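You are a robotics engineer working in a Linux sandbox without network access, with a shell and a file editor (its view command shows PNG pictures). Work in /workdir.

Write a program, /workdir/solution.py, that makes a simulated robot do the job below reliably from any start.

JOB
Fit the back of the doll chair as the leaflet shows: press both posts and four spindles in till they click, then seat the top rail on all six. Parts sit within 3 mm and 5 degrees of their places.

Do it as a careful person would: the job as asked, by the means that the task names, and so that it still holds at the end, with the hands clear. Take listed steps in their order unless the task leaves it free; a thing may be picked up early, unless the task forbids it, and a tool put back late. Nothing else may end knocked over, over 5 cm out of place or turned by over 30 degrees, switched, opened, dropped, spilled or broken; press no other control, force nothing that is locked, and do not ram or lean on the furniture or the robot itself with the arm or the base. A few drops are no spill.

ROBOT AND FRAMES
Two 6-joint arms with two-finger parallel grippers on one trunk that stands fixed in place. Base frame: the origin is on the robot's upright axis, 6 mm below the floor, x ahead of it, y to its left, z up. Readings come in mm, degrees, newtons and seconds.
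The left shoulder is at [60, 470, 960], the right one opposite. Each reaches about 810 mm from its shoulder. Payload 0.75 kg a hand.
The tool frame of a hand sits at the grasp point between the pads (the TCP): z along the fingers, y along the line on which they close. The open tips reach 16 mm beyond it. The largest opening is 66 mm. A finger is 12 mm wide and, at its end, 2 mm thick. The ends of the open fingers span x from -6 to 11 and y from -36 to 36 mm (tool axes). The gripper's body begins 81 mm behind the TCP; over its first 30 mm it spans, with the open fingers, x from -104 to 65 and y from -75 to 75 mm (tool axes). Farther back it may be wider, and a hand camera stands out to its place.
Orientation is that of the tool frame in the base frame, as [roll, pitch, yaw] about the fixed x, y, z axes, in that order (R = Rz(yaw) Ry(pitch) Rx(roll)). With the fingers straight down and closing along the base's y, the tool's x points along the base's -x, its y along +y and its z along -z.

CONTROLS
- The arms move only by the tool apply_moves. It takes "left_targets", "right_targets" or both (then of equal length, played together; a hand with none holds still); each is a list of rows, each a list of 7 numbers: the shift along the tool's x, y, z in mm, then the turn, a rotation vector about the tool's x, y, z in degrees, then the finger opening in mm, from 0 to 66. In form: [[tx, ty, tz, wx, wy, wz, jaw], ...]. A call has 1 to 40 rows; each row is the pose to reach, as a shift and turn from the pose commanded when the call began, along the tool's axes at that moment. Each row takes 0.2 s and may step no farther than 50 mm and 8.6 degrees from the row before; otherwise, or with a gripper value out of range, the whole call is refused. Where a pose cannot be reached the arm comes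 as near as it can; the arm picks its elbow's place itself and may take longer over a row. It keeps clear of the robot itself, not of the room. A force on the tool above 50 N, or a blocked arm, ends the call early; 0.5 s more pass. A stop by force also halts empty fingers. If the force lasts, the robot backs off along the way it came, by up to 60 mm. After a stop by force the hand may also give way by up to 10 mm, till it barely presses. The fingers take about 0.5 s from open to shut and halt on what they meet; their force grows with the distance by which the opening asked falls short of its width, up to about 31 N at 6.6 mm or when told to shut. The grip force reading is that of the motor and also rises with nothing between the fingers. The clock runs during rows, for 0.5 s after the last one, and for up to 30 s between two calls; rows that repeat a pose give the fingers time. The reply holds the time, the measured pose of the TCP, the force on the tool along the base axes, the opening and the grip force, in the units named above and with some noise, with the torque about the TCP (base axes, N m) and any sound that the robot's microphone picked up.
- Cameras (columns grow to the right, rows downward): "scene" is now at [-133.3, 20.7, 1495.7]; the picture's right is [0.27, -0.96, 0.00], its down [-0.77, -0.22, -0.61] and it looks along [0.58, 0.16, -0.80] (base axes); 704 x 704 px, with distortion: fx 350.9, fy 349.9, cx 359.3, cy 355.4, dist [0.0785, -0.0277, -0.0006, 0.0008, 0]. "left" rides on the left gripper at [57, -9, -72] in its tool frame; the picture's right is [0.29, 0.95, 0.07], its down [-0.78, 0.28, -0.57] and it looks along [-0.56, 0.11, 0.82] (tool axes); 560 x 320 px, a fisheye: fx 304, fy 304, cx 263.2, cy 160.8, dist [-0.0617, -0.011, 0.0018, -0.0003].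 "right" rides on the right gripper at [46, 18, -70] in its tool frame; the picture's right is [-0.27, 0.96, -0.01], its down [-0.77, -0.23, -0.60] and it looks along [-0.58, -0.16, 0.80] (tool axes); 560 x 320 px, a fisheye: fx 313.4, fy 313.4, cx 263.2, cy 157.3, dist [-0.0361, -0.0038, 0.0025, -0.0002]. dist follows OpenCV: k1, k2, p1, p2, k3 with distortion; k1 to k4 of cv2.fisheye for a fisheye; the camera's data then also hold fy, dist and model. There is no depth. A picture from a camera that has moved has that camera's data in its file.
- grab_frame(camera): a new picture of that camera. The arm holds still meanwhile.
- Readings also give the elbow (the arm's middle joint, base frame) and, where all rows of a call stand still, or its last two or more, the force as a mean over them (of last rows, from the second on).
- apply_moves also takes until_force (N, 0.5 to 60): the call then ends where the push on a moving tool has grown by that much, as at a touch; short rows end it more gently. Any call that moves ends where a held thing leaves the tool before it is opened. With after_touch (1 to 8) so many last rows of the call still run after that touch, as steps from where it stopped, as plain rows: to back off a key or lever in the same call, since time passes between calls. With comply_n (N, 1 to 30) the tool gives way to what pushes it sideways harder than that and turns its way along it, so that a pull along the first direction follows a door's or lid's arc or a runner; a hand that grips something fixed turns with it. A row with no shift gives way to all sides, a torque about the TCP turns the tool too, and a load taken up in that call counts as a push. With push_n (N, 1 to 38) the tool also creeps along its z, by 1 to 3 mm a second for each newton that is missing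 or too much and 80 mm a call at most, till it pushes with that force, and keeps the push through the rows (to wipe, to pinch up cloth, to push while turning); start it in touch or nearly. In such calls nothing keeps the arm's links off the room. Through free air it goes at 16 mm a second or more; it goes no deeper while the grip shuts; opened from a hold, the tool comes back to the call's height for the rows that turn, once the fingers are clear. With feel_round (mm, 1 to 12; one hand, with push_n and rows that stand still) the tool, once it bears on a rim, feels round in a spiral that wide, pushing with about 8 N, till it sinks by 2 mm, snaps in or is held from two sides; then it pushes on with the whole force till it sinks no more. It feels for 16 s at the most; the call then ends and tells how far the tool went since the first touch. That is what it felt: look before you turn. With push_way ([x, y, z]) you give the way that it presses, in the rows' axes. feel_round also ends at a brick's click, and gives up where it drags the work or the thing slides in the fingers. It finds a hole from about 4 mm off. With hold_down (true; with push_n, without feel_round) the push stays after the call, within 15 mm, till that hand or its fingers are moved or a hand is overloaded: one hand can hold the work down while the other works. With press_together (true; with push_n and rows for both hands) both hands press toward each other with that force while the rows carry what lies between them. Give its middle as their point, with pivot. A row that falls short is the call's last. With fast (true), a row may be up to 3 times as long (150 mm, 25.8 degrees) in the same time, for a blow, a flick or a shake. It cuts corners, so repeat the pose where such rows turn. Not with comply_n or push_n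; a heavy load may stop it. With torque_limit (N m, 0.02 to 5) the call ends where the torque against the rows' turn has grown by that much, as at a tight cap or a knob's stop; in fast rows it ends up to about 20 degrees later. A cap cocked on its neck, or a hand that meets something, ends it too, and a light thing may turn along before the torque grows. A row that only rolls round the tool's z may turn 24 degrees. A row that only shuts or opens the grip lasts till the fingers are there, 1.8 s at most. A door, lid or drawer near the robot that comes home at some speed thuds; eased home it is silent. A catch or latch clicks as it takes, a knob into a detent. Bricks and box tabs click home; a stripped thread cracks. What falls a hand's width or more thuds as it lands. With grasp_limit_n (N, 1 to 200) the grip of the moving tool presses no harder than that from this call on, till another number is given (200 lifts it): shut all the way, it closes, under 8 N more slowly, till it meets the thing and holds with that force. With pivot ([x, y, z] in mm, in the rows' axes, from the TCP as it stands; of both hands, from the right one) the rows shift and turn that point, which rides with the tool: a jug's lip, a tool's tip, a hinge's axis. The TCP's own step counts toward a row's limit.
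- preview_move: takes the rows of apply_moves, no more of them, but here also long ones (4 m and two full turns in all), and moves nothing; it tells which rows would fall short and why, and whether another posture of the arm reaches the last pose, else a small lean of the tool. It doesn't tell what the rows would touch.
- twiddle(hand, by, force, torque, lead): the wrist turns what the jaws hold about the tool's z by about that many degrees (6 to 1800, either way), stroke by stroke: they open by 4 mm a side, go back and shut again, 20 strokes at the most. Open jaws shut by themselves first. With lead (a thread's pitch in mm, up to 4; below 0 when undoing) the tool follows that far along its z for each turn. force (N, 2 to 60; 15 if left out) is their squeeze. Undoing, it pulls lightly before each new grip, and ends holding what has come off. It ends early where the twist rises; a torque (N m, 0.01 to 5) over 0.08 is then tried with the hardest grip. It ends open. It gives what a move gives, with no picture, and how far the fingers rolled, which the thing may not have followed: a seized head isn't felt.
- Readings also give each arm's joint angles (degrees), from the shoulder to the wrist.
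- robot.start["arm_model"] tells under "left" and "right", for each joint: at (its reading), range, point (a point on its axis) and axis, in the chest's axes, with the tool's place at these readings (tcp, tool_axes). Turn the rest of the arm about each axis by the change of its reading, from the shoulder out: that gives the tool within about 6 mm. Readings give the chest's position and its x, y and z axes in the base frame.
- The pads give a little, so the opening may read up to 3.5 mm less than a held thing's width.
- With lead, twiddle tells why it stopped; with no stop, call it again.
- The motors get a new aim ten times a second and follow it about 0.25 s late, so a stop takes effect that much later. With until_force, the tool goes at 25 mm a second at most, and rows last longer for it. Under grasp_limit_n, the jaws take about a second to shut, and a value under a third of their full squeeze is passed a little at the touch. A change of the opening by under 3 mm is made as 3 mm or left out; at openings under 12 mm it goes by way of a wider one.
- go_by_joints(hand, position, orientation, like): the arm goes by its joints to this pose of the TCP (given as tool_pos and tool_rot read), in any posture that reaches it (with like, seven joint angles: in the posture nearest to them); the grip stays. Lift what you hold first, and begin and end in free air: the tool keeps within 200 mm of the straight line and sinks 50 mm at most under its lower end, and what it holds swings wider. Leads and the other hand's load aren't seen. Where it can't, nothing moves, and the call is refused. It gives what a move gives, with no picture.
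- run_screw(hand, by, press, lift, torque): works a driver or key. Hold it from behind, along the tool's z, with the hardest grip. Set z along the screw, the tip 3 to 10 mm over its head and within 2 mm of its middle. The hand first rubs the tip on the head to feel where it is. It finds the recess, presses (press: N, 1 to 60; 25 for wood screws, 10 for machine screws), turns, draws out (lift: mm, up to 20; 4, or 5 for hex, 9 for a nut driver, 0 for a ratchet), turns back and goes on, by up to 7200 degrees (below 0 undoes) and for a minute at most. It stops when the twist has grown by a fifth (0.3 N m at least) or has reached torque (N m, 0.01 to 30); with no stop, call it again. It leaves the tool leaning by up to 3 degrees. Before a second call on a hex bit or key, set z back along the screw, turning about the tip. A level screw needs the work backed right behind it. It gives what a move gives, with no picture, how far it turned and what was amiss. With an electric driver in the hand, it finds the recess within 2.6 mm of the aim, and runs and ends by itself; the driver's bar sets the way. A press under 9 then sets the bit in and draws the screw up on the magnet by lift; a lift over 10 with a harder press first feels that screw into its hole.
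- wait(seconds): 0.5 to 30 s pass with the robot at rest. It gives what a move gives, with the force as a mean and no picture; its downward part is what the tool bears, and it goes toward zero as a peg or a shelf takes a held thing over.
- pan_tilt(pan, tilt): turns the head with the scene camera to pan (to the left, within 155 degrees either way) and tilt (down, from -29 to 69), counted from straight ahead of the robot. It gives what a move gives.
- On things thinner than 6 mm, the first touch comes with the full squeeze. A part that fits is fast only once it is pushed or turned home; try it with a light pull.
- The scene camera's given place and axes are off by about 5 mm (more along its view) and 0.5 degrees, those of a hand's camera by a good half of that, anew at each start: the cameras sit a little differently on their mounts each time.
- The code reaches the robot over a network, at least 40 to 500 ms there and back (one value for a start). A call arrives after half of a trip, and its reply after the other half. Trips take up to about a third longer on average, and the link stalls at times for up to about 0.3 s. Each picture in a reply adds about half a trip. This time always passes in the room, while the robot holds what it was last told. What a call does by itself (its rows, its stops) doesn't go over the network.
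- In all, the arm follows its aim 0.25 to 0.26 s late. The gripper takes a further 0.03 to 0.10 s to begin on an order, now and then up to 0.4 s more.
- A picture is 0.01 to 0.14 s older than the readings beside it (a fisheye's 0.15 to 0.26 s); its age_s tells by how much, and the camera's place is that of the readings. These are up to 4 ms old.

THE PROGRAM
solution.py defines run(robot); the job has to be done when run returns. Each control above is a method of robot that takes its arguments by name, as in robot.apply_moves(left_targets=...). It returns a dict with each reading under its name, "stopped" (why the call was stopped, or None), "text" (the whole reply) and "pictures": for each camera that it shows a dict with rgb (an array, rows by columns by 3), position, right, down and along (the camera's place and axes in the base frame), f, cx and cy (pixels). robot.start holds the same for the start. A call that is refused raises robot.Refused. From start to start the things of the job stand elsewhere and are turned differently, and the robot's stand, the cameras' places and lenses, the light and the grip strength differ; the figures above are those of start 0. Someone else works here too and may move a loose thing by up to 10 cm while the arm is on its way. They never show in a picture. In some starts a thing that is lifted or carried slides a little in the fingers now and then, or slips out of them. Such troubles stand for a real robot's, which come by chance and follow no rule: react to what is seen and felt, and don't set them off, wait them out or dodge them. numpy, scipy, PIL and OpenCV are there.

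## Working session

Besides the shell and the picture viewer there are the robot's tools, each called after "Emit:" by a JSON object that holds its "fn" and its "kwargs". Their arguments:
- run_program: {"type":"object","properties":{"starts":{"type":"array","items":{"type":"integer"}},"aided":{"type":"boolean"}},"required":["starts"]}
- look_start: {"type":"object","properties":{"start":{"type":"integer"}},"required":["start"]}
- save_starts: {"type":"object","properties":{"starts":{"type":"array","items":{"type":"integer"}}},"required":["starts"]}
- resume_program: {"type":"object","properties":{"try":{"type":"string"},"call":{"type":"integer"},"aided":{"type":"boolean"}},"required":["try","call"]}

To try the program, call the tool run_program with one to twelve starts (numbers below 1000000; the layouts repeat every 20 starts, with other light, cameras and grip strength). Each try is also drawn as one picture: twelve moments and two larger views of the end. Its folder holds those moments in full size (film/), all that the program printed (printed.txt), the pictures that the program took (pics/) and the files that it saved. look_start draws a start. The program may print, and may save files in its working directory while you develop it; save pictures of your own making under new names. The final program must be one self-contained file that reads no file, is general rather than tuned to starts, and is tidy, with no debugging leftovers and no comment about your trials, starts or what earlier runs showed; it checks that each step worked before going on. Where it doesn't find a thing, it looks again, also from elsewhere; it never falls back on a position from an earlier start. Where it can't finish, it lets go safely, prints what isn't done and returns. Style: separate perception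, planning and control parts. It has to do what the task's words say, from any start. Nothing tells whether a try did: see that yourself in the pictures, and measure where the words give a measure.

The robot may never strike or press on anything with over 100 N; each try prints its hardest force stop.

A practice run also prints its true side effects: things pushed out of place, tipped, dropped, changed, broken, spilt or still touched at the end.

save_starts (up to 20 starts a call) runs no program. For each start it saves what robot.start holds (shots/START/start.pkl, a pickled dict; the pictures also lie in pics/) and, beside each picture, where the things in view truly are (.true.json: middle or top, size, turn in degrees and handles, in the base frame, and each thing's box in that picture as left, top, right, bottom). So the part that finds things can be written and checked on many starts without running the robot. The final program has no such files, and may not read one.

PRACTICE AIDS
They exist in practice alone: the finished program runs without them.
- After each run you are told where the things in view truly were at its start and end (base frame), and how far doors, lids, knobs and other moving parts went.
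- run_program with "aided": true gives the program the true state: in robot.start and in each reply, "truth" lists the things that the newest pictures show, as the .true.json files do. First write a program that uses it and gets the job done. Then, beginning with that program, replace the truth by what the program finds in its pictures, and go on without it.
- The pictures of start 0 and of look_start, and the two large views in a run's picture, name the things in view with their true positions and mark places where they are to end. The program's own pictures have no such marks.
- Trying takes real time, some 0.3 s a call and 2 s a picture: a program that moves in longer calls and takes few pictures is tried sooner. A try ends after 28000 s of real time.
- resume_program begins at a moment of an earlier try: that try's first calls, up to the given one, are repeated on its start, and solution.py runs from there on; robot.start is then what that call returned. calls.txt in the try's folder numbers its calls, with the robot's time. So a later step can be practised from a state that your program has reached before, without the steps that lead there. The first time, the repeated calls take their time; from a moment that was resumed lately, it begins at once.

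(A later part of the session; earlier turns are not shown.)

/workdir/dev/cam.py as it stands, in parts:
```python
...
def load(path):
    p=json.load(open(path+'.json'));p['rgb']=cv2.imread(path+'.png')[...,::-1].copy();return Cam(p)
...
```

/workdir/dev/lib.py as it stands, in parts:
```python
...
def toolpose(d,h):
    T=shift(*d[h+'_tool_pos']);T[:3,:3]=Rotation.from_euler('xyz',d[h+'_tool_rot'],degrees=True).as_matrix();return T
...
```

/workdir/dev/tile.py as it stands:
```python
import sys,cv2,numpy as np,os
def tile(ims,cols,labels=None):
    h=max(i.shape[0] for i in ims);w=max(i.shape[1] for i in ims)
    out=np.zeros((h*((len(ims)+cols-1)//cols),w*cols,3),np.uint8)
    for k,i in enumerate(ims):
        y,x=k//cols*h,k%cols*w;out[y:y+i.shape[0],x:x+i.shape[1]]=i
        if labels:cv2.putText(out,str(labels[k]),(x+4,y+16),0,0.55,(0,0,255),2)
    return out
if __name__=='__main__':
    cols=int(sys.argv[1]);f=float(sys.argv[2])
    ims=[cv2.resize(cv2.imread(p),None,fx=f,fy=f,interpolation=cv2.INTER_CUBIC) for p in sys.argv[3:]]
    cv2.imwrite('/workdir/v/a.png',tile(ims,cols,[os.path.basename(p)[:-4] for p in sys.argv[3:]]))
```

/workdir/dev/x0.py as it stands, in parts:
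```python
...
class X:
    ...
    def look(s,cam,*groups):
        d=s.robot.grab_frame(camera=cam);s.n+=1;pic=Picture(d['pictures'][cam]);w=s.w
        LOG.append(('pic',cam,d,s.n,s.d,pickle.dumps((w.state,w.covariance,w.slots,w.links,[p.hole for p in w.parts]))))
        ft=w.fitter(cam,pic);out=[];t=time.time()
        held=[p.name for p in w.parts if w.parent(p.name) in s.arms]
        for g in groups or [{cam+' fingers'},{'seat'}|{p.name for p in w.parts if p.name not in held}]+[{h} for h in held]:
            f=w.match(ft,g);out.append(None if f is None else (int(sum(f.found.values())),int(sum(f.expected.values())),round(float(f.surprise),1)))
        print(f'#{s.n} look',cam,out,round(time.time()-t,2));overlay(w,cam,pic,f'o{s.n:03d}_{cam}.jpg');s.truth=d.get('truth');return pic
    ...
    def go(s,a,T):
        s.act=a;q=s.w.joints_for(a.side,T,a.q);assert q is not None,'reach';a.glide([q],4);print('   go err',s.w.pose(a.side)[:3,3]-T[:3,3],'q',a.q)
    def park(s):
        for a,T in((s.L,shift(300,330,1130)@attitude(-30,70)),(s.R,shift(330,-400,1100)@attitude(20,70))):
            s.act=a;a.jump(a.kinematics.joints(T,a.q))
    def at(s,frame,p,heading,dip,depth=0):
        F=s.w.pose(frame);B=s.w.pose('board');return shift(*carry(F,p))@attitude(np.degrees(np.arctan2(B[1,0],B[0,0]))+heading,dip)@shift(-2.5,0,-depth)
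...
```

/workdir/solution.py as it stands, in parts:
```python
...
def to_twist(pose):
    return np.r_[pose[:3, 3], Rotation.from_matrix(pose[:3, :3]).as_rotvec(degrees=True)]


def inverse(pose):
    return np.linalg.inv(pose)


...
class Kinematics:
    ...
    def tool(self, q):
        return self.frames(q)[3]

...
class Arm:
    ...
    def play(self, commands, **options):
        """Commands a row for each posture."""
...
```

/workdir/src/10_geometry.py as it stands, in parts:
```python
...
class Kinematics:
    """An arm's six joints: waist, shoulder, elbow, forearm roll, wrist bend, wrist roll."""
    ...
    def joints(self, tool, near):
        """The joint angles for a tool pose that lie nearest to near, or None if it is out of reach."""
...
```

```bash
cd /workdir; cat runs/004_start0/printed.txt | cut -c1-220 | head -170
```

```text
#3 look scene [None, (613, 652, 4.4)] 0.35
  #4 r 11.4 F [ -9.  -10.5   1.7] gap 66.0 0.0 lag [-0.34  0.41  0.62 -0.22  0.32  0.28]  
   go err [2.58 0.05 9.59] q [ 50.49  57.24  33.13  26.51  44.27 -35.54]
#5 look right [(54, 56, 3.5), (138, 142, 4.1)] 0.38
  #6 r 15.5 F [17.6 19.5 -3. ] gap 66.0 0.0 lag [ 0.1   3.18 -0.6  -0.74  0.61  0.73]  
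   go err [ 0.5  -0.84 -1.99] q [ 48.51  56.82  41.22  38.82  40.07 -54.93]
#7 look right [(57, 57, 0.2), (245, 262, 1.3)] 0.15
  #8 l 20.4 F [1.4 0.6 7. ] gap 66.0 0.0 lag [-0.09  0.04 -0.18 -0.09  0.45  0.13]  
   go err [ 0.06 -0.02 -1.96] q [ 33.57  -3.85 114.86 -10.51  40.27  19.62]
#9 look left [(53, 56, 6.3), (198, 215, 2.4)] 0.45
  #10 l 25.7 F [ 5.6 -8.7  0.8] gap 39.9 0.0 lag [-0.24  1.13 -0.26  0.56 -0.27 -0.52]  
   go err [-0.4   0.21  2.28] q [ 64.09 -25.3  134.39 -46.63  60.24  89.77]
#11 look left [(59, 59, 0.1), (193, 206, 0.9)] 0.18
  #12 l 30.4 F [ 1.2 -0.4  6. ] gap 39.9 0.0 lag [-0.24 -0.37 -0.29  0.86  0.22 -0.7 ]  
   line err [-0.84 -0.24 -0.24] [-0.18  0.37  0.02] q [ 66.02 -12.19 146.84 -60.83  46.93 116.27]
#13 look left [(59, 59, 0.0), (441, 577, 5.8)] 0.24
  #14 l 35.9 F [-6.5  5.7  3.8] gap 39.9 0.0 lag [-0.21 -0.12  0.67  0.05 -0.24 -0.25]  
   line err [ 1.54 -1.16  0.27] [-0.4   0.04 -0.11] q [ 57.97   0.89 147.27 -79.32  37.85 132.94]
#15 look left [(52, 58, 0.0), (399, 488, 1.8)] 0.19
  #16 l 39.3 F [-6.3  5.9  4.5] gap 39.9 0.1 lag [-0.04 -0.12  0.61  0.19 -0.14 -0.18]  
   line err [ 0.24 -1.15  0.65] [-0.2  -0.12 -0.11] q [ 56.17   3.95 146.75 -83.92  36.9  136.66]
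  #17 l 40.8 F [-0.2  1.2  4. ] gap 39.9 0.0 lag [-0.06 -0.11 -0.01  0.25 -0.31 -0.04]  
   line err [-0.44  0.21 -0.28] [-0.01  0.2   0.21] q [ 56.12   3.99 146.76 -83.23  36.9  136.17]
#18 look left [(53, 58, 0.0), (375, 468, 1.1)] 0.17
  #19 l 43.2 F [-0.66  2.21  5.14] gap 14.7 31.0 lag [-0.07 -0.04 -0.03  0.3  -0.12 -0.29]  
#20 look left [(40, 40, 0.1), (301, 358, 2.2), (56, 90, 1.0)] 0.2
   est s1 [329.02 291.06 829.76] tilt 1.1 true ('back post', [330.0, 291.0, 829.0], 0, [771.0, 888.0])
   in hand: z at tcp 66.98 offset [-1.16  0.18  1.2 ] dip 44.08 side 0.81
  #21 l 47.4 F [ 0.8  1.2 -9.3] gap 14.7 30.7 lag [-0.11  1.64  0.65  0.04 -0.43  0.13]  
   line err [-0.07  1.3  -0.72] [0.25 0.07 0.28] q [ 56.05  -1.34 145.75 -74.98  38.36 125.57]
#22 look left [(46, 46, 0.1), (376, 446, 1.1), (73, 93, 0.8)] 0.22
   est s1 [329.04 292.29 854.6 ] tilt 2.4 true ('back post', [330.0, 292.0, 854.0], 0, [795.0, 912.0])
   in hand: z at tcp 66.33 offset [-1.57  0.34  1.71] dip 42.64 side 1.14
  #23 l 52.6 F [ 1.4 -1.6 -8.4] gap 14.7 30.7 lag [ 0.32  1.51  0.85 -0.19 -0.06  0.28]  
   line err [-1.76  0.8  -3.07] [0.84 0.35 0.07] q [ 56.3  -20.22 133.35 -47.85  54.02  86.68]
  #24 l 56.5 F [-10.7   6.5  -0.7] gap 14.7 31.0 lag [ 0.33  0.27  0.53  0.47  0.99 -0.19]  
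   go err [-0.97 -0.28 -1.26] q [ 40.31   2.9  113.72 -46.12  28.71  64.25]
#25 look left [(46, 47, 0.1), (38, 38, 0.3), (86, 92, 0.2)] 0.18
#26 look right [(57, 57, 0.1), (229, 232, 1.0), (88, 95, 12.4)] 0.2
   TIP [-24.4   11.63  31.07] lean [-1.86  0.24] doubt 0.5
   in hand: z at tcp 67.05 offset [-1.04  0.18  1.04] dip 44.93 side 0.74
  #27 l 61.5 F [-9.8  6.9 -0.4] gap 14.7 30.9 lag [-0.06  0.19  0.73  0.59  0.06 -0.78]  
   line err [ 0.46 -0.44  0.87] [-0.36 -0.11 -0.57] q [ 37.16   8.87 108.77 -41.26  25.81  58.38]
   TIP [ 0.34 -1.08 12.75] lean [-0.01  0.38] doubt 0.52
#28 look left [(46, 46, 0.1), (30, 31, 0.2), (74, 93, 0.2)] 0.18
#29 look right [(57, 57, 0.0), (227, 232, 0.3), (82, 91, 1.0)] 0.19
   TIP [ 0.2  -1.21 12.33] lean [0.02 0.39] doubt 0.46
   in hand: z at tcp 67.09 offset [-0.99  0.16  1.  ] dip 44.91 side 0.73
   est s1 [496.13 212.56 944.21] tilt 0.4 true ('back post', [496.0, 213.0, 945.0], 0, [886.0, 1003.0])
  #30 l 65.0 F [ 1.6 -0.2  4.8] gap 14.7 30.8 lag [-0.3   0.05 -0.1   0.48 -0.05 -0.39]  
   line err [0.03 2.04 0.48] [-0.01 -0.02  0.26] q [ 37.26   9.34 109.34 -43.41  25.94  61.06]
   TIP [0.58 1.95 6.33] lean [-0.02  0.02] doubt 0.46
#31 look left [(45, 46, 0.1), (73, 76, 1.0), (77, 91, 0.1)] 0.17
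#32 look right [(57, 57, 0.0), (228, 232, 0.2), (79, 91, 0.2)] 0.2
   TIP [0.88 2.17 6.45] lean [-0.05 -0.02] doubt 0.34
   in hand: z at tcp 67.13 offset [-1.    0.17  1.  ] dip 44.87 side 0.74
   est s1 [495.91 215.56 938.35] tilt 0.1 true ('back post', [496.0, 216.0, 939.0], 0, [880.0, 998.0])
  #33 l 68.3 F [ 1.4 -0.2  4.8] gap 14.7 31.1 lag [-0.02  0.06 -0.05 -0.18  0.42  0.3 ]  
   line err [-0.01 -1.06  1.49] [-0.1  -0.36  0.05] q [ 37.67   9.66 109.32 -44.58  25.68  62.4 ]
   TIP [ 0.17 -1.28  5.31] lean [-0.32  0.18] doubt 0.34
#34 look left [(46, 47, 0.1), (73, 76, 0.5), (76, 91, 0.1)] 0.17
#35 look right [(57, 57, 0.0), (226, 230, 0.1), (81, 91, 0.3)] 0.19
   TIP [ 0.07 -1.15  5.18] lean [-0.32  0.16] doubt 0.31
   in hand: z at tcp 67.15 offset [-1.    0.17  1.01] dip 44.87 side 0.73
   est s1 [495.62 212.22 937.08] tilt 0.4 true ('back post', [496.0, 212.0, 938.0], 0, [879.0, 996.0])
  #36 l 71.2 F [ 0.5 -1.2  5.7] gap 14.7 31.2 lag [ 0.34  0.21 -0.07 -0.8   0.43  0.9 ]  
   line err [-0.41 -0.99 -0.6 ] [ 0.1  -0.18 -0.01] q [ 37.69   9.94 109.47 -44.87  25.54  62.67]
   TIP [-0.37 -0.78  2.19] lean [-0.2  -0.05] doubt 0.31
#37 look left [(46, 47, 0.0), (87, 88, 1.4), (74, 92, 0.1)] 0.17
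#38 look right [(57, 57, 0.0), (214, 218, 0.2), (80, 90, 0.5)] 0.19
   TIP [-0.55 -0.79  2.25] lean [-0.18  0.01] doubt 0.28
   in hand: z at tcp 67.18 offset [-1.02  0.19  1.03] dip 44.84 side 0.74
   est s1 [495.07 212.26 934.17] tilt 0.2 true ('back post', [495.0, 212.0, 935.0], 0, [876.0, 994.0])
  #39 l 74.6 F [-2.3 -0.4  8.8] gap 14.7 30.9 lag [ 0.26  0.06 -0.37  0.21  0.65 -0.27]  
   line err [ 0.77 -0.68  2.65] [ 0.02 -0.3   0.01] q [ 37.58  10.45 109.65 -46.12  25.    64.  ]
   TIP [ 0.99 -0.95 -1.6 ] lean [-0.3   0.06] doubt 0.28
#40 look left [(46, 47, 0.0), (98, 99, 0.2), (86, 99, 0.9)] 0.16
#41 look right [(57, 57, 0.0), (214, 219, 0.3), (82, 86, 1.1)] 0.17
   TIP [ 0.36 -0.36 -1.7 ] lean [ 0.37 -0.31] doubt 0.32
   in hand: z at tcp 67.27 offset [-1.12  0.21  1.16] dip 44.05 side 0.71
   est s1 [496.47 212.71 930.23] tilt 0.5 true ('back post', [497.0, 213.0, 931.0], 1, [872.0, 990.0])
  #42 l 78.4 F [ 1.2  -2.74  5.61] gap 14.7 31.1 lag [ 0.13  0.33 -0.36  0.07  0.4  -0.08]  
   TIP [ 1.05 -0.35 -8.68] lean [ 0.47 -0.28] doubt 0.32
#43 look left [(47, 48, 0.0), (115, 122, 0.2), (81, 94, 1.6)] 0.16
#44 look right [(57, 57, 0.0), (212, 216, 0.2), (73, 78, 0.4)] 0.16
   TIP [-0.31  0.41 -8.41] lean [ 1.66 -0.91] doubt 0.3
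   in hand: z at tcp 67.16 offset [-1.3   0.19  1.41] dip 42.7 side 0.63
   est s1 [497.05 213.02 923.51] tilt 1.9 true ('back post', [497.0, 213.0, 924.0], 2, [865.0, 983.0])
  #45 l 82.1 F [ 2.21 -3.35  7.01] gap 14.7 31.2 lag [ 0.1  -0.03 -0.17 -0.27  0.29  0.16]  
   TIP [ -0.02   0.63 -11.15] lean [ 1.39 -0.71] doubt 0.3
#46 look left [(48, 49, 0.0), (119, 125, 0.1), (84, 95, 0.7)] 0.17
#47 look right [(57, 57, 0.0), (211, 215, 0.5), (77, 81, 1.5)] 0.17
   TIP [  0.07   0.47 -11.12] lean [ 1.21 -0.55] doubt 0.3
   in hand: z at tcp 67.14 offset [-1.33  0.22  1.44] dip 42.87 side 0.72
   est s1 [496.86 213.4  920.83] tilt 1.3 true ('back post', [497.0, 213.0, 921.0], 1, [862.0, 980.0])
  #48 l 85.9 F [-2.9   0.61 10.34] gap 14.7 31.0 lag [ 0.13 -0.35 -0.44 -0.36  0.42  0.06]  
   TIP [  1.64  -0.95 -11.55] lean [ 0.76 -0.27] doubt 0.3
#49 look left [(48, 49, 0.0), (119, 121, 0.3), (80, 99, 1.6)] 0.18
#50 look right [(57, 57, 0.0), (213, 217, 0.5), (71, 75, 0.3)] 0.17
   TIP [ -0.22   0.24 -11.33] lean [ 2.25 -1.04] doubt 0.3
   in hand: z at tcp 66.98 offset [-1.52  0.23  1.74] dip 41.18 side 0.72
   est s1 [497.82 212.89 920.59] tilt 2.5 true ('back post', [498.0, 213.0, 921.0], 3, [862.0, 980.0])
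  #51 l 89.7 F [-2.73 -1.36 16.  ] gap 14.7 30.6 lag [ 0.14 -0.7  -0.58 -0.61  0.51  0.07]  ['heard: snap']
   TIP [  1.23  -0.64 -12.05] lean [ 1.76 -0.82] doubt 0.3
#52 look left [(48, 49, 0.0), (120, 127, 0.1), (78, 95, 2.0)] 0.17
#53 look right [(57, 57, 0.0), (213, 218, 1.0), (74, 77, 0.3)] 0.17
   TIP [ -0.42   0.35 -11.72] lean [ 3.07 -1.75] doubt 0.3
   in hand: z at tcp 66.79 offset [-1.63  0.16  1.97] dip 39.59 side 0.45
   est s1 [498.59 212.46 920.16] tilt 3.5 true ('back post', [499.0, 212.0, 920.0], 4, [861.0, 980.0])
  #54 l 93.4 F [-4.21 -0.02 18.5 ] gap 14.7 30.9 lag [ 0.22 -1.21 -0.61 -0.89  0.74  0.19]  
   TIP [  0.44  -0.07 -11.93] lean [ 2.58 -1.52] doubt 0.31
#55 look left [(46, 48, 0.0), (117, 123, 0.2), (75, 90, 0.8)] 0.19
#56 look right [(57, 57, 0.0), (207, 213, 1.1), (79, 81, 1.2)] 0.18
   TIP [ -0.39   0.39 -11.82] lean [ 3.08 -1.86] doubt 0.3
   in hand: z at tcp 66.75 offset [-1.62  0.11  2.  ] dip 38.96 side 0.33
   est s1 [498.64 212.39 920.06] tilt 3.6 true ('back post', [499.0, 212.0, 920.0], 4, [861.0, 980.0])
  #57 l 97.1 F [-8.68  2.96 20.57] gap 14.7 30.8 lag [ 0.04 -1.71 -0.63 -0.47  0.42 -0.49]  
   TIP [  0.59  -0.39 -12.44] lean [ 2.81 -1.46] doubt 0.3
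#58 look left [(47, 48, 0.0), (115, 119, 0.3), (73, 89, 0.9)] 0.17
#59 look right [(57, 57, 0.0), (207, 213, 1.3), (78, 81, 0.8)] 0.17
   TIP [ -0.4    0.39 -11.96] lean [ 3.09 -1.89] doubt 0.3
   in hand: z at tcp 66.45 offset [-1.36  0.07  1.71] dip 38.5 side 0.08
   est s1 [498.66 212.36 919.93] tilt 3.6 true ('back post', [499.0, 212.0, 920.0], 4, [861.0, 980.0])
  #60 l 100.9 F [-7.83  2.66 23.37] gap 14.7 31.3 lag [-0.01 -2.24 -0.59 -0.69  0.32 -0.21]  
   TIP [  0.48  -0.42 -12.4 ] lean [ 2.73 -1.35] doubt 0.3
#61 look left [(47, 48, 0.0), (114, 122, 0.2), (82, 98, 1.6)] 0.18
#62 look right [(57, 57, 0.0), (209, 214, 1.0), (77, 80, 1.4)] 0.18
   TIP [ -0.43   0.36 -11.91] lean [ 3.02 -1.88] doubt 0.3
   in hand: z at tcp 65.99 offset [-1.2  -0.02  1.54] dip 37.95 side -0.25
   est s1 [498.59 212.32 919.99] tilt 3.5 true ('back post', [500.0, 212.0, 920.0], 4, [861.0, 980.0])
  #63 l 105.0 F [-11.42   5.03  24.83] gap 14.7 30.8 lag [-0.05 -2.61 -0.82 -0.09  0.4  -0.87]  
   TIP [  0.49  -0.7  -12.68] lean [ 2.81 -1.56] doubt 0.3
#64 look left [(45, 47, 0.0), (106, 109, 0.6), (86, 102, 1.3)] 0.18
#65 look right [(57, 57, 0.0), (213, 220, 1.4), (80, 82, 0.9)] 0.17
   TIP [ -0.41   0.42 -11.98] lean [ 3.09 -1.96] doubt 0.31
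   in hand: z at tcp 65.41 offset [-0.88 -0.06  1.15] dip 37.48 side -0.46
   est s1 [498.68 212.32 919.93] tilt 3.6 true ('back post', [500.0, 212.0, 920.0], 4, [861.0, 980.0])
  #66 l 108.7 F [-10.15   4.98  27.19] gap 14.7 31.0 lag [-0.04 -3.04 -0.73 -0.76  0.42 -0.16]  
   TIP [  0.51  -0.13 -13.17] lean [ 2.66 -1.54] doubt 0.31
#67 look left [(45, 47, 0.0), (109, 115, 0.1), (86, 99, 2.1)] 0.17
#68 look right [(57, 57, 0.0), (207, 217, 0.9), (75, 77, 0.6)] 0.17
   TIP [ -0.39   0.44 -11.97] lean [ 3.05 -1.92] doubt 0.31
   in hand: z at tcp 64.36 offset [-0.54 -0.07  0.72] dip 36.93 side -0.64
   est s1 [498.65 212.38 919.95] tilt 3.6 true ('back post', [500.0, 212.0, 920.0], 4, [861.0, 980.0])
  #69 l 112.5 F [-13.02   6.5   27.43] gap 15.0 31.4 lag [-0.16 -3.   -0.96 -0.86  0.38 -0.15]  
   TIP [  1.41  -0.26 -15.6 ] lean [ 2.85 -1.75] doubt 0.31
#70 look left [(47, 49, 0.0), (121, 130, 0.5), (64, 99, 10.5)] 0.17
#71 look right [(58, 58, 0.0), (209, 216, 0.9), (68, 73, 2.1)] 0.17
   TIP [ -0.39   0.43 -12.36] lean [ 2.77 -1.79] doubt 0.31
   in hand: z at tcp 61.22 offset [ 0.66 -0.03 -0.87] dip 37.07 side -0.64
   est s1 [498.35 212.43 919.59] tilt 3.3 true ('back post', [500.0, 212.0, 920.0], 3, [861.0, 980.0])
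  #72 l 116.2 F [-6.75  3.77 26.05] gap 13.2 30.7 lag [-0.23 -2.9  -1.25 -0.38  0.54 -0.78]  
   TIP [  1.     0.36 -16.67] lean [ 2.69 -1.88] doubt 0.31
#73 look left [(42, 42, 0.0), (142, 146, 0.3), (54, 87, 10.0)] 0.17
#74 look right [(58, 58, 0.0), (209, 215, 1.0), (61, 64, 24.3)] 0.18
   TIP [  0.01   0.23 -12.69] lean [ 0.24 -0.38] doubt 0.33
   in hand: z at tcp 57.45 offset [ 3.38 -0.35 -4.05] dip 39.83 side -0.31
   est s1 [495.93 213.08 919.36] tilt 0.4 true ('back post', [497.0, 213.0, 920.0], 0, [861.0, 979.0])
  #75 l 119.9 F [-7.73  4.13 29.31] gap 12.9 31.5 lag [-0.19 -3.43 -1.18 -0.99  0.66 -0.41]  
   TIP [  1.02  -0.3  -12.89] lean [-0.37 -0.09] doubt 0.33
#76 look left [(36, 37, 0.0), (135, 150, 0.1), (68, 79, 2.2)] 0.17
#77 look right [(58, 58, 0.0), (210, 216, 2.0), (62, 66, 1.7)] 0.17
   TIP [ -0.11   0.06 -12.29] lean [ 0.24 -0.14] doubt 0.32
   in hand: z at tcp 56.75 offset [ 3.77 -0.34 -4.6 ] dip 39.33 side -0.12
   est s1 [495.81 213.13 919.77] tilt 0.3 true ('back post', [497.0, 213.0, 920.0], 1, [861.0, 979.0])
  #78 l 123.7 F [-9.6   5.12 32.39] gap 12.9 31.3 lag [-0.22 -4.01 -1.03 -1.75  0.61  0.31]  
   TIP [  0.85  -0.49 -12.5 ] lean [-0.26  0.39] doubt 0.32
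#79 look left [(37, 37, 0.0), (133, 139, 0.3), (69, 81, 1.1)] 0.17
#80 look right [(57, 57, 0.0), (210, 215, 1.4), (64, 66, 1.5)] 0.16
   TIP [ -0.11  -0.02 -12.26] lean [0.4  0.03] doubt 0.32
```

View /workdir/runs/004_start0/film.png

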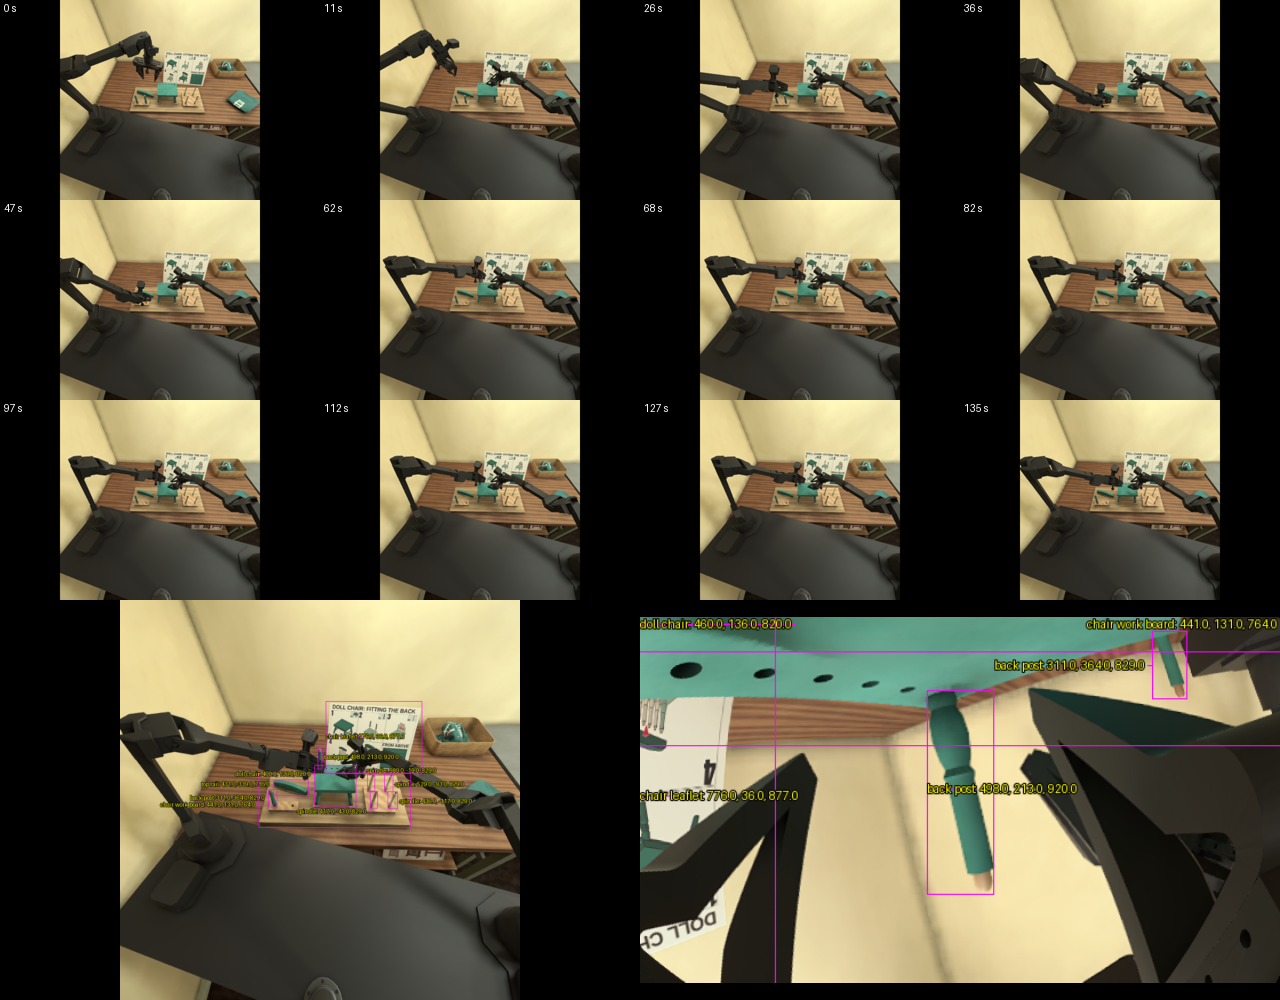

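```bash
cd /workdir; cat > dev/x2.py <<'E'
def main(s):
    w,L,R=s.w,s.L,s.R;s.park();s.look('scene')
    s.go(L,s.at('chair',[40,60,110],-25,45));L.jaw=20
    def show(t): print(t,L.tool[:3,3],L.q,'cmd',L.command,'T',to_twist(inverse(L.kinematics.tool(L.command))@L.tool))
    for k in range(6):L.play([L.command]*3);show('Z')
    for k in range(24):L.play([L.command+[.05,0,0,0,0,0]]);show('W1')
    for k in range(12):L.play([L.command+[.05,0,0,0,0,0]]*6);show('W6')
    for k in range(10):L.play([L.command+[1,1,1,1,1,1]]*4);show('B4')
    for k in range(10):L.play([L.command-np.ones(6)*j/8 for j in range(1,9)]);show('S8')
    for k in range(10):L.play([L.command-np.ones(6)*.3]*2,until_force=40);show('UF')
E
cat src/*.py dev/x0.py dev/x2.py > solution.py
```

```text
(no output)
```

Emit:
{"fn": "run_program", "kwargs": {"starts": [0], "aided": true}}

```text
start 0: the program ran to its end; ended at 123 s after 76 calls; force stops 1, the hardest at 50 N; side effects: none; picture: runs/005_start0/film.png
truly, at the start (base frame, mm): top rail middle [431.0, 339.0, 785.0], turned 84.0 degrees; back post middle [310.0, 364.0, 829.0], turned 92.0 degrees; back post middle [330.0, 290.0, 829.0], turned -105.0 degrees; spindle middle [417.0, -43.0, 829.0], turned 3.0 degrees; spindle middle [436.0, -117.0, 829.0], turned 164.0 degrees; spindle middle [509.0, -18.0, 829.0], turned 107.0 degrees; spindle middle [528.0, -92.0, 829.0], turned 23.0 degrees; doll chair middle [459.0, 136.0, 819.0], turned -75.0 degrees; folded teal t-shirt middle [597.0, -523.0, 775.0]; folded teal t-shirt middle [605.0, -522.0, 756.0]; chair work board middle [440.0, 132.0, 764.0], turned -75.0 degrees
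truly, at the end (base frame, mm): top rail middle [427.0, 340.0, 785.0], turned 84.0 degrees; back post middle [306.0, 365.0, 829.0], turned 92.0 degrees; back post middle [326.0, 291.0, 829.0], turned -105.0 degrees; spindle middle [414.0, -42.0, 829.0], turned 3.0 degrees; spindle middle [433.0, -116.0, 829.0], turned 164.0 degrees; spindle middle [506.0, -18.0, 829.0], turned 108.0 degrees; spindle middle [526.0, -92.0, 829.0], turned 23.0 degrees; doll chair middle [455.0, 137.0, 820.0], turned -75.0 degrees; chair work board middle [437.0, 132.0, 764.0], turned -75.0 degrees; chair leaflet middle [776.0, 36.0, 877.0], turned -82.0 degrees; folded teal t-shirt middle [597.0, -523.0, 775.0]
6 1037.4] [ 39.48   4.72 104.   -43.99  27.96  58.8 ] cmd [ 41.38   7.26 105.94 -42.52  30.61  58.7 ] T [-41.07   6.76 -17.83   1.84  -6.02  -1.54]
  #69 l 113.8 F [ 2.8 -1.9 -4.7] gap 20.1 0.0 lag [-1.76 -2.57 -2.15 -1.22 -2.42  0.18]  ['stops so far: 1, the hardest at 50 N']
UF [ 499.8  193.8 1044.3] [ 39.31   4.39 103.49 -44.04  27.89  58.58] cmd [ 41.08   6.96 105.64 -42.82  30.31  58.4 ] T [-41.88   6.12 -18.71   1.82  -6.02  -1.82]
  #70 l 115.1 F [ 2.3 -4.4 -5.3] gap 20.1 0.1 lag [-1.88 -2.71 -2.35 -0.64 -2.31 -0.79]  ['stops so far: 1, the hardest at 50 N']
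UF [ 502.5  195.5 1052.1] [ 38.9    3.96 102.98 -43.76  27.69  57.31] cmd [ 40.78   6.66 105.34 -43.12  30.01  58.1 ] T [-43.64   7.05 -19.85   1.79  -6.08  -1.5 ]
  #71 l 116.4 F [ 1.2 -1.8 -3.4] gap 20.1 0.1 lag [-1.92 -2.65 -2.1  -0.91 -2.6  -0.16]  ['stops so far: 1, the hardest at 50 N']
UF [ 504.7  196.9 1056.2] [ 38.55   3.71 102.94 -44.33  27.1   57.63] cmd [ 40.48   6.36 105.04 -43.42  29.71  57.8 ] T [-42.38   7.55 -18.76   1.79  -6.08  -1.78]
  #72 l 117.7 F [ 1.6 -2.4 -5.3] gap 20.1 0.1 lag [-1.7  -2.5  -2.28 -0.86 -2.32 -0.06]  ['stops so far: 1, the hardest at 50 N']
UF [ 506.4  196.7 1061.6] [ 38.48   3.57 102.45 -44.58  27.08  57.44] cmd [ 40.18   6.06 104.74 -43.72  29.41  57.5 ] T [-42.04   6.34 -18.55   1.7   -5.95  -1.78]
  #73 l 119.0 F [ 3.9 -3.  -2.4] gap 20.1 0.1 lag [-1.91 -2.61 -2.27  0.06 -2.51 -0.82]  ['stops so far: 1, the hardest at 50 N']
UF [ 508.6  198.7 1067.8] [ 37.96   3.15 102.16 -43.96  26.59  56.38] cmd [ 39.88   5.76 104.44 -44.02  29.11  57.2 ] T [-42.32   7.34 -18.81   1.87  -5.84  -1.95]
  #74 l 120.3 F [ 1.3 -0.9 -5. ] gap 20.1 0.0 lag [-1.64 -2.4  -2.15 -1.38 -2.16  0.44]  ['stops so far: 1, the hardest at 50 N']
UF [ 510.6  200.  1071.7] [ 37.94   3.07 101.99 -45.7   26.65  57.34] cmd [ 39.58   5.46 104.14 -44.32  28.81  56.9 ] T [-40.8    7.59 -17.59   1.28  -5.88  -1.66]
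  #75 l 121.7 F [-0.1 -1.6 -6.7] gap 20.1 0.0 lag [-1.68 -2.48 -2.02 -0.51 -2.56 -0.28]  ['stops so far: 1, the hardest at 50 N']
UF [ 511.7  200.3 1077.1] [ 37.6    2.68 101.82 -45.13  25.95  56.32] cmd [ 39.28   5.16 103.84 -44.62  28.51  56.6 ] T [-40.1    6.6  -17.74   1.72  -5.75  -1.67]
  #76 l 123.0 F [ 0.9 -1.2 -4.9] gap 20.1 0.0 lag [-1.64 -2.46 -2.02 -1.07 -2.51  0.45]  ['stops so far: 1, the hardest at 50 N']
UF [ 514.   202.  1083.4] [ 37.34   2.4  101.51 -45.99  25.69  56.75] cmd [ 38.98   4.86 103.54 -44.92  28.21  56.3 ] T [-40.62   7.23 -17.72   1.51  -5.93  -1.86]
```

```bash
cd /workdir; cat > dev/a11.py <<'E'
from lib import *
K=Kinematics('left');last=None
for e in pickle.load(open(f'/workdir/runs/{sys.argv[1]}/log.pkl','rb'))[3:]:
    if e[0]!='move':continue
    qc=e[1]['left'];d=e[2];T=toolpose(d,'left');q=K.joints(T,qc)
    if last is not None:print(np.round(qc-last[0],2)[:2],'dp',T[:3,3]-last[1][:3,3],'lag',q-qc)
    last=qc,T
E
cd dev; python a11.py 005_start0
```

```text
[0. 0.] dp [ 0.4 -0.7  0.5] lag [-0.04  0.01  0.51 -0.17 -0.12  0.35]
[0. 0.] dp [-0.2  0.  -0.1] lag [-0.02  0.02  0.47 -0.02  0.    0.37]
[0. 0.] dp [0. 0. 0.] lag [-0.02  0.02  0.47 -0.02  0.    0.37]
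[0. 0.] dp [0. 0. 0.] lag [-0.02  0.02  0.47 -0.02  0.    0.37]
[0. 0.] dp [0. 0. 0.] lag [-0.02  0.02  0.47 -0.02  0.    0.37]
[0. 0.] dp [0. 0. 0.] lag [-0.02  0.02  0.47 -0.02  0.    0.37]
[0.05 0.  ] dp [0. 0. 0.] lag [-0.07  0.02  0.47 -0.02  0.    0.37]
[0.05 0.  ] dp [ 0.  -0.1 -0.4] lag [-0.14  0.05  0.52 -0.02 -0.13  0.31]
[0.05 0.  ] dp [0. 0. 0.] lag [-0.19  0.05  0.52 -0.02 -0.13  0.31]
[0.05 0.  ] dp [-0.1 -0.1 -0.7] lag [-0.23  0.12  0.52  0.07 -0.13  0.26]
[0.05 0.  ] dp [0. 0. 0.] lag [-0.27  0.12  0.51  0.03 -0.09  0.23]
[0.05 0.  ] dp [0. 0. 0.] lag [-0.32  0.12  0.51  0.03 -0.09  0.23]
[0.05 0.  ] dp [-0.6 -1.5 -0.1] lag [-0.2   0.18  0.46  0.05 -0.11  0.19]
[0.05 0.  ] dp [0. 0. 0.] lag [-0.25  0.18  0.46  0.05 -0.11  0.19]
[0.05 0.  ] dp [0. 0. 0.] lag [-0.29  0.19  0.44  0.02 -0.08  0.16]
[0.05 0.  ] dp [-0.2 -0.2 -0.3] lag [-0.35  0.2   0.43  0.25 -0.09 -0.12]
[0.05 0.  ] dp [-0.3 -0.1 -0.4] lag [-0.31  0.24  0.47  0.01 -0.01  0.17]
[0.05 0.  ] dp [-0.9 -1.5  0. ] lag [-0.18  0.23  0.48  0.07 -0.06 -0.03]
[0.05 0.  ] dp [0. 0. 0.] lag [-0.23  0.23  0.48  0.07 -0.06 -0.03]
[0.05 0.  ] dp [0. 0. 0.] lag [-0.28  0.23  0.48  0.07 -0.06 -0.03]
[0.05 0.  ] dp [-0.8 -0.9 -0.3] lag [-0.17  0.23  0.54 -0.04 -0.07  0.12]
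[0.05 0.  ] dp [0. 0. 0.] lag [-0.22  0.23  0.54 -0.04 -0.07  0.12]
[0.05 0.  ] dp [-0.3 -0.4 -0.1] lag [-0.27  0.23  0.51  0.26 -0.09 -0.36]
[0.05 0.  ] dp [-0.1 -0.6  0. ] lag [-0.27  0.27  0.46  0.31 -0.11 -0.44]
[0.05 0.  ] dp [-0.7 -0.9  0.3] lag [-0.18  0.23  0.45  0.34 -0.05 -0.45]
[0.05 0.  ] dp [0. 0. 0.] lag [-0.23  0.23  0.45  0.34 -0.05 -0.45]
[0.05 0.  ] dp [0. 0. 0.] lag [-0.28  0.23  0.45  0.34 -0.05 -0.45]
[0.05 0.  ] dp [0. 0. 0.] lag [-0.33  0.23  0.45  0.34 -0.05 -0.45]
[0.05 0.  ] dp [-0.8 -1.1 -0.4] lag [-0.22  0.26  0.5   0.24 -0.09 -0.23]
[0.05 0.  ] dp [0. 0. 0.] lag [-0.27  0.26  0.5   0.24 -0.09 -0.23]
[0.05 0.  ] dp [-0.4 -0.8 -0.1] lag [-0.22  0.28  0.49  0.24 -0.11 -0.44]
[0.05 0.  ] dp [0. 0. 0.] lag [-0.24  0.32  0.37  0.36  0.09 -0.55]
[0.05 0.  ] dp [0. 0. 0.] lag [-0.29  0.32  0.37  0.36  0.09 -0.55]
[0.05 0.  ] dp [ 0.1  0.2 -0.6] lag [-0.41  0.34  0.48  0.35 -0.1  -0.61]
[0.05 0.  ] dp [0. 0. 0.] lag [-0.46  0.34  0.48  0.35 -0.1  -0.61]
[0.05 0.  ] dp [-1.5 -1.9 -0.8] lag [-0.2   0.42  0.49  0.3  -0.01 -0.32]
[0.05 0.  ] dp [-0.4 -0.3 -0.1] lag [-0.16  0.42  0.51  0.19  0.05 -0.23]
[0.05 0.  ] dp [-0.5 -1.4  0.3] lag [-0.06  0.45  0.4   0.3   0.08 -0.17]
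[0.05 0.  ] dp [0. 0. 0.] lag [-0.11  0.45  0.4   0.3   0.08 -0.17]
[0.05 0.  ] dp [-0.6  0.1 -0.2] lag [-0.15  0.38  0.49  0.48  0.09 -0.67]
[0.05 0.  ] dp [ 0.  -0.1  0. ] lag [-0.21  0.41  0.4   0.72  0.18 -0.9 ]
[0.05 0.  ] dp [0. 0. 0.] lag [-0.26  0.41  0.4   0.72  0.18 -0.9 ]
[1. 1.] dp [-8.  -3.  -9.9] lag [-0.33 -0.14  0.12  0.2  -0.28 -0.58]
[1. 1.] dp [ -9.6  -1.2 -16.8] lag [-0.41 -0.08  0.    0.07 -0.41 -0.89]
[1. 1.] dp [-12.   -0.1 -15.6] lag [-0.29 -0.33  0.16 -0.12 -0.29 -0.36]
[1. 1.] dp [-11.9   0.6 -16.4] lag [-0.37 -0.39  0.17  0.38 -0.29 -0.91]
[1. 1.] dp [-13.1   0.2 -17.2] lag [-0.24 -0.18  0.06  0.8  -0.11 -1.07]
[1. 1.] dp [-6.8  1.1 -8.9] lag [-0.55 -0.52 -0.35 -0.24 -0.42 -0.38]
[1. 1.] dp [-3.2 -0.1 -0.1] lag [-1.   -1.57 -1.34 -1.4  -0.47  0.23]
[1. 1.] dp [-1.1  0.1 -0.1] lag [-1.83 -2.62 -2.25 -2.52 -1.26  0.26]
[1. 1.] dp [-3.9  0.9  0.1] lag [-2.25 -3.77 -3.15 -3.61 -1.07  0.48]
[1. 1.] dp [-0.5  0.2  0. ] lag [-3.17 -4.78 -4.15 -4.65 -1.87  0.36]
[-1. -1.] dp [ 0.3 -1.4  0.4] lag [-2.18 -3.81 -3.16 -3.59 -1.27  0.61]
[-1. -1.] dp [8.2 0.5 3.6] lag [-2.13 -2.79 -2.65 -3.03 -1.26  0.14]
[-1. -1.] dp [11.  -2.7 10.6] lag [-1.9  -2.2  -2.57 -3.4  -1.47  0.99]
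[-1. -1.] dp [10.6 -1.2 17.4] lag [-1.91 -2.55 -2.5  -2.69 -1.47  0.1 ]
[-1. -1.] dp [11.3 -0.8 14.6] lag [-1.93 -2.34 -2.47 -2.59 -1.7   0.06]
[-1. -1.] dp [10.5 -0.2 18.5] lag [-1.94 -2.5  -2.68 -1.76 -1.52 -0.63]
[-1. -1.] dp [ 9.8  0.  15.5] lag [-1.72 -2.31 -2.52 -2.36 -1.67  0.24]
[-1. -1.] dp [ 9.2  1.8 17.7] lag [-1.85 -2.51 -2.23 -1.85 -2.15 -0.08]
[-1. -1.] dp [ 8.8  3.  16.5] lag [-1.97 -2.55 -1.92 -1.56 -2.45 -0.03]
[-1. -1.] dp [ 8.4  1.  20.4] lag [-1.81 -2.54 -2.29 -0.93 -2.25 -0.36]
[-0.3 -0.3] dp [2.4 2.4 4.7] lag [-1.88 -2.58 -2.12 -1.03 -2.17 -0.03]
[-0.3 -0.3] dp [2.7 0.4 5.3] lag [-1.9  -2.54 -1.94 -1.47 -2.64  0.1 ]
[-0.3 -0.3] dp [2.  0.2 6.9] lag [-1.76 -2.57 -2.15 -1.22 -2.42  0.18]
[-0.3 -0.3] dp [2.7 1.7 7.8] lag [-1.88 -2.71 -2.35 -0.64 -2.31 -0.79]
[-0.3 -0.3] dp [2.2 1.4 4.1] lag [-1.92 -2.65 -2.1  -0.91 -2.6  -0.16]
[-0.3 -0.3] dp [ 1.7 -0.2  5.4] lag [-1.7  -2.5  -2.28 -0.86 -2.32 -0.06]
[-0.3 -0.3] dp [2.2 2.  6.2] lag [-1.91 -2.61 -2.27  0.06 -2.51 -0.82]
[-0.3 -0.3] dp [2.  1.3 3.9] lag [-1.64 -2.4  -2.15 -1.38 -2.16  0.44]
[-0.3 -0.3] dp [1.1 0.3 5.4] lag [-1.68 -2.48 -2.02 -0.51 -2.56 -0.28]
[-0.3 -0.3] dp [2.3 1.7 6.3] lag [-1.64 -2.46 -2.02 -1.07 -2.51  0.45]
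```

```bash
cd /workdir/runs/004_start0; python /workdir/dev/tile.py 2 0.8 o013_left.jpg o020_left.jpg o028_left.jpg o029_right.jpg o041_right.jpg o053_right.jpg; grep -n -i "stop" ../005_start0/printed.txt | head -3 | cut -c1-600
```

```text
104:  #55 l 83.4 F [ 30.78 -12.45  36.16] gap 20.1 0.1 lag [-2.25 -3.77 -3.15 -3.61 -1.07  0.48] stopped in row 3 (left hand): the force on the tool passed its limit at 50 N (the readings are from after the stop); the commanded pose is now the measured one ['stops so far: 1, the hardest at 50 N', 'stopped in row 3 (left hand): the force on the tool passed its limit at 50 N (the readings are from after the stop); the commanded pose is now the measured one']
106:  #56 l 85.1 F [ 7.19 -1.06  9.01] gap 20.1 0.2 lag [-3.17 -4.78 -4.15 -4.65 -1.87  0.36]  ['stops so far: 1, the hardest at 50 N']
108:  #57 l 87.6 F [-0.8  0.   0.7] gap 20.1 0.1 lag [-2.18 -3.81 -3.16 -3.59 -1.27  0.61]  ['stops so far: 1, the hardest at 50 N']
```

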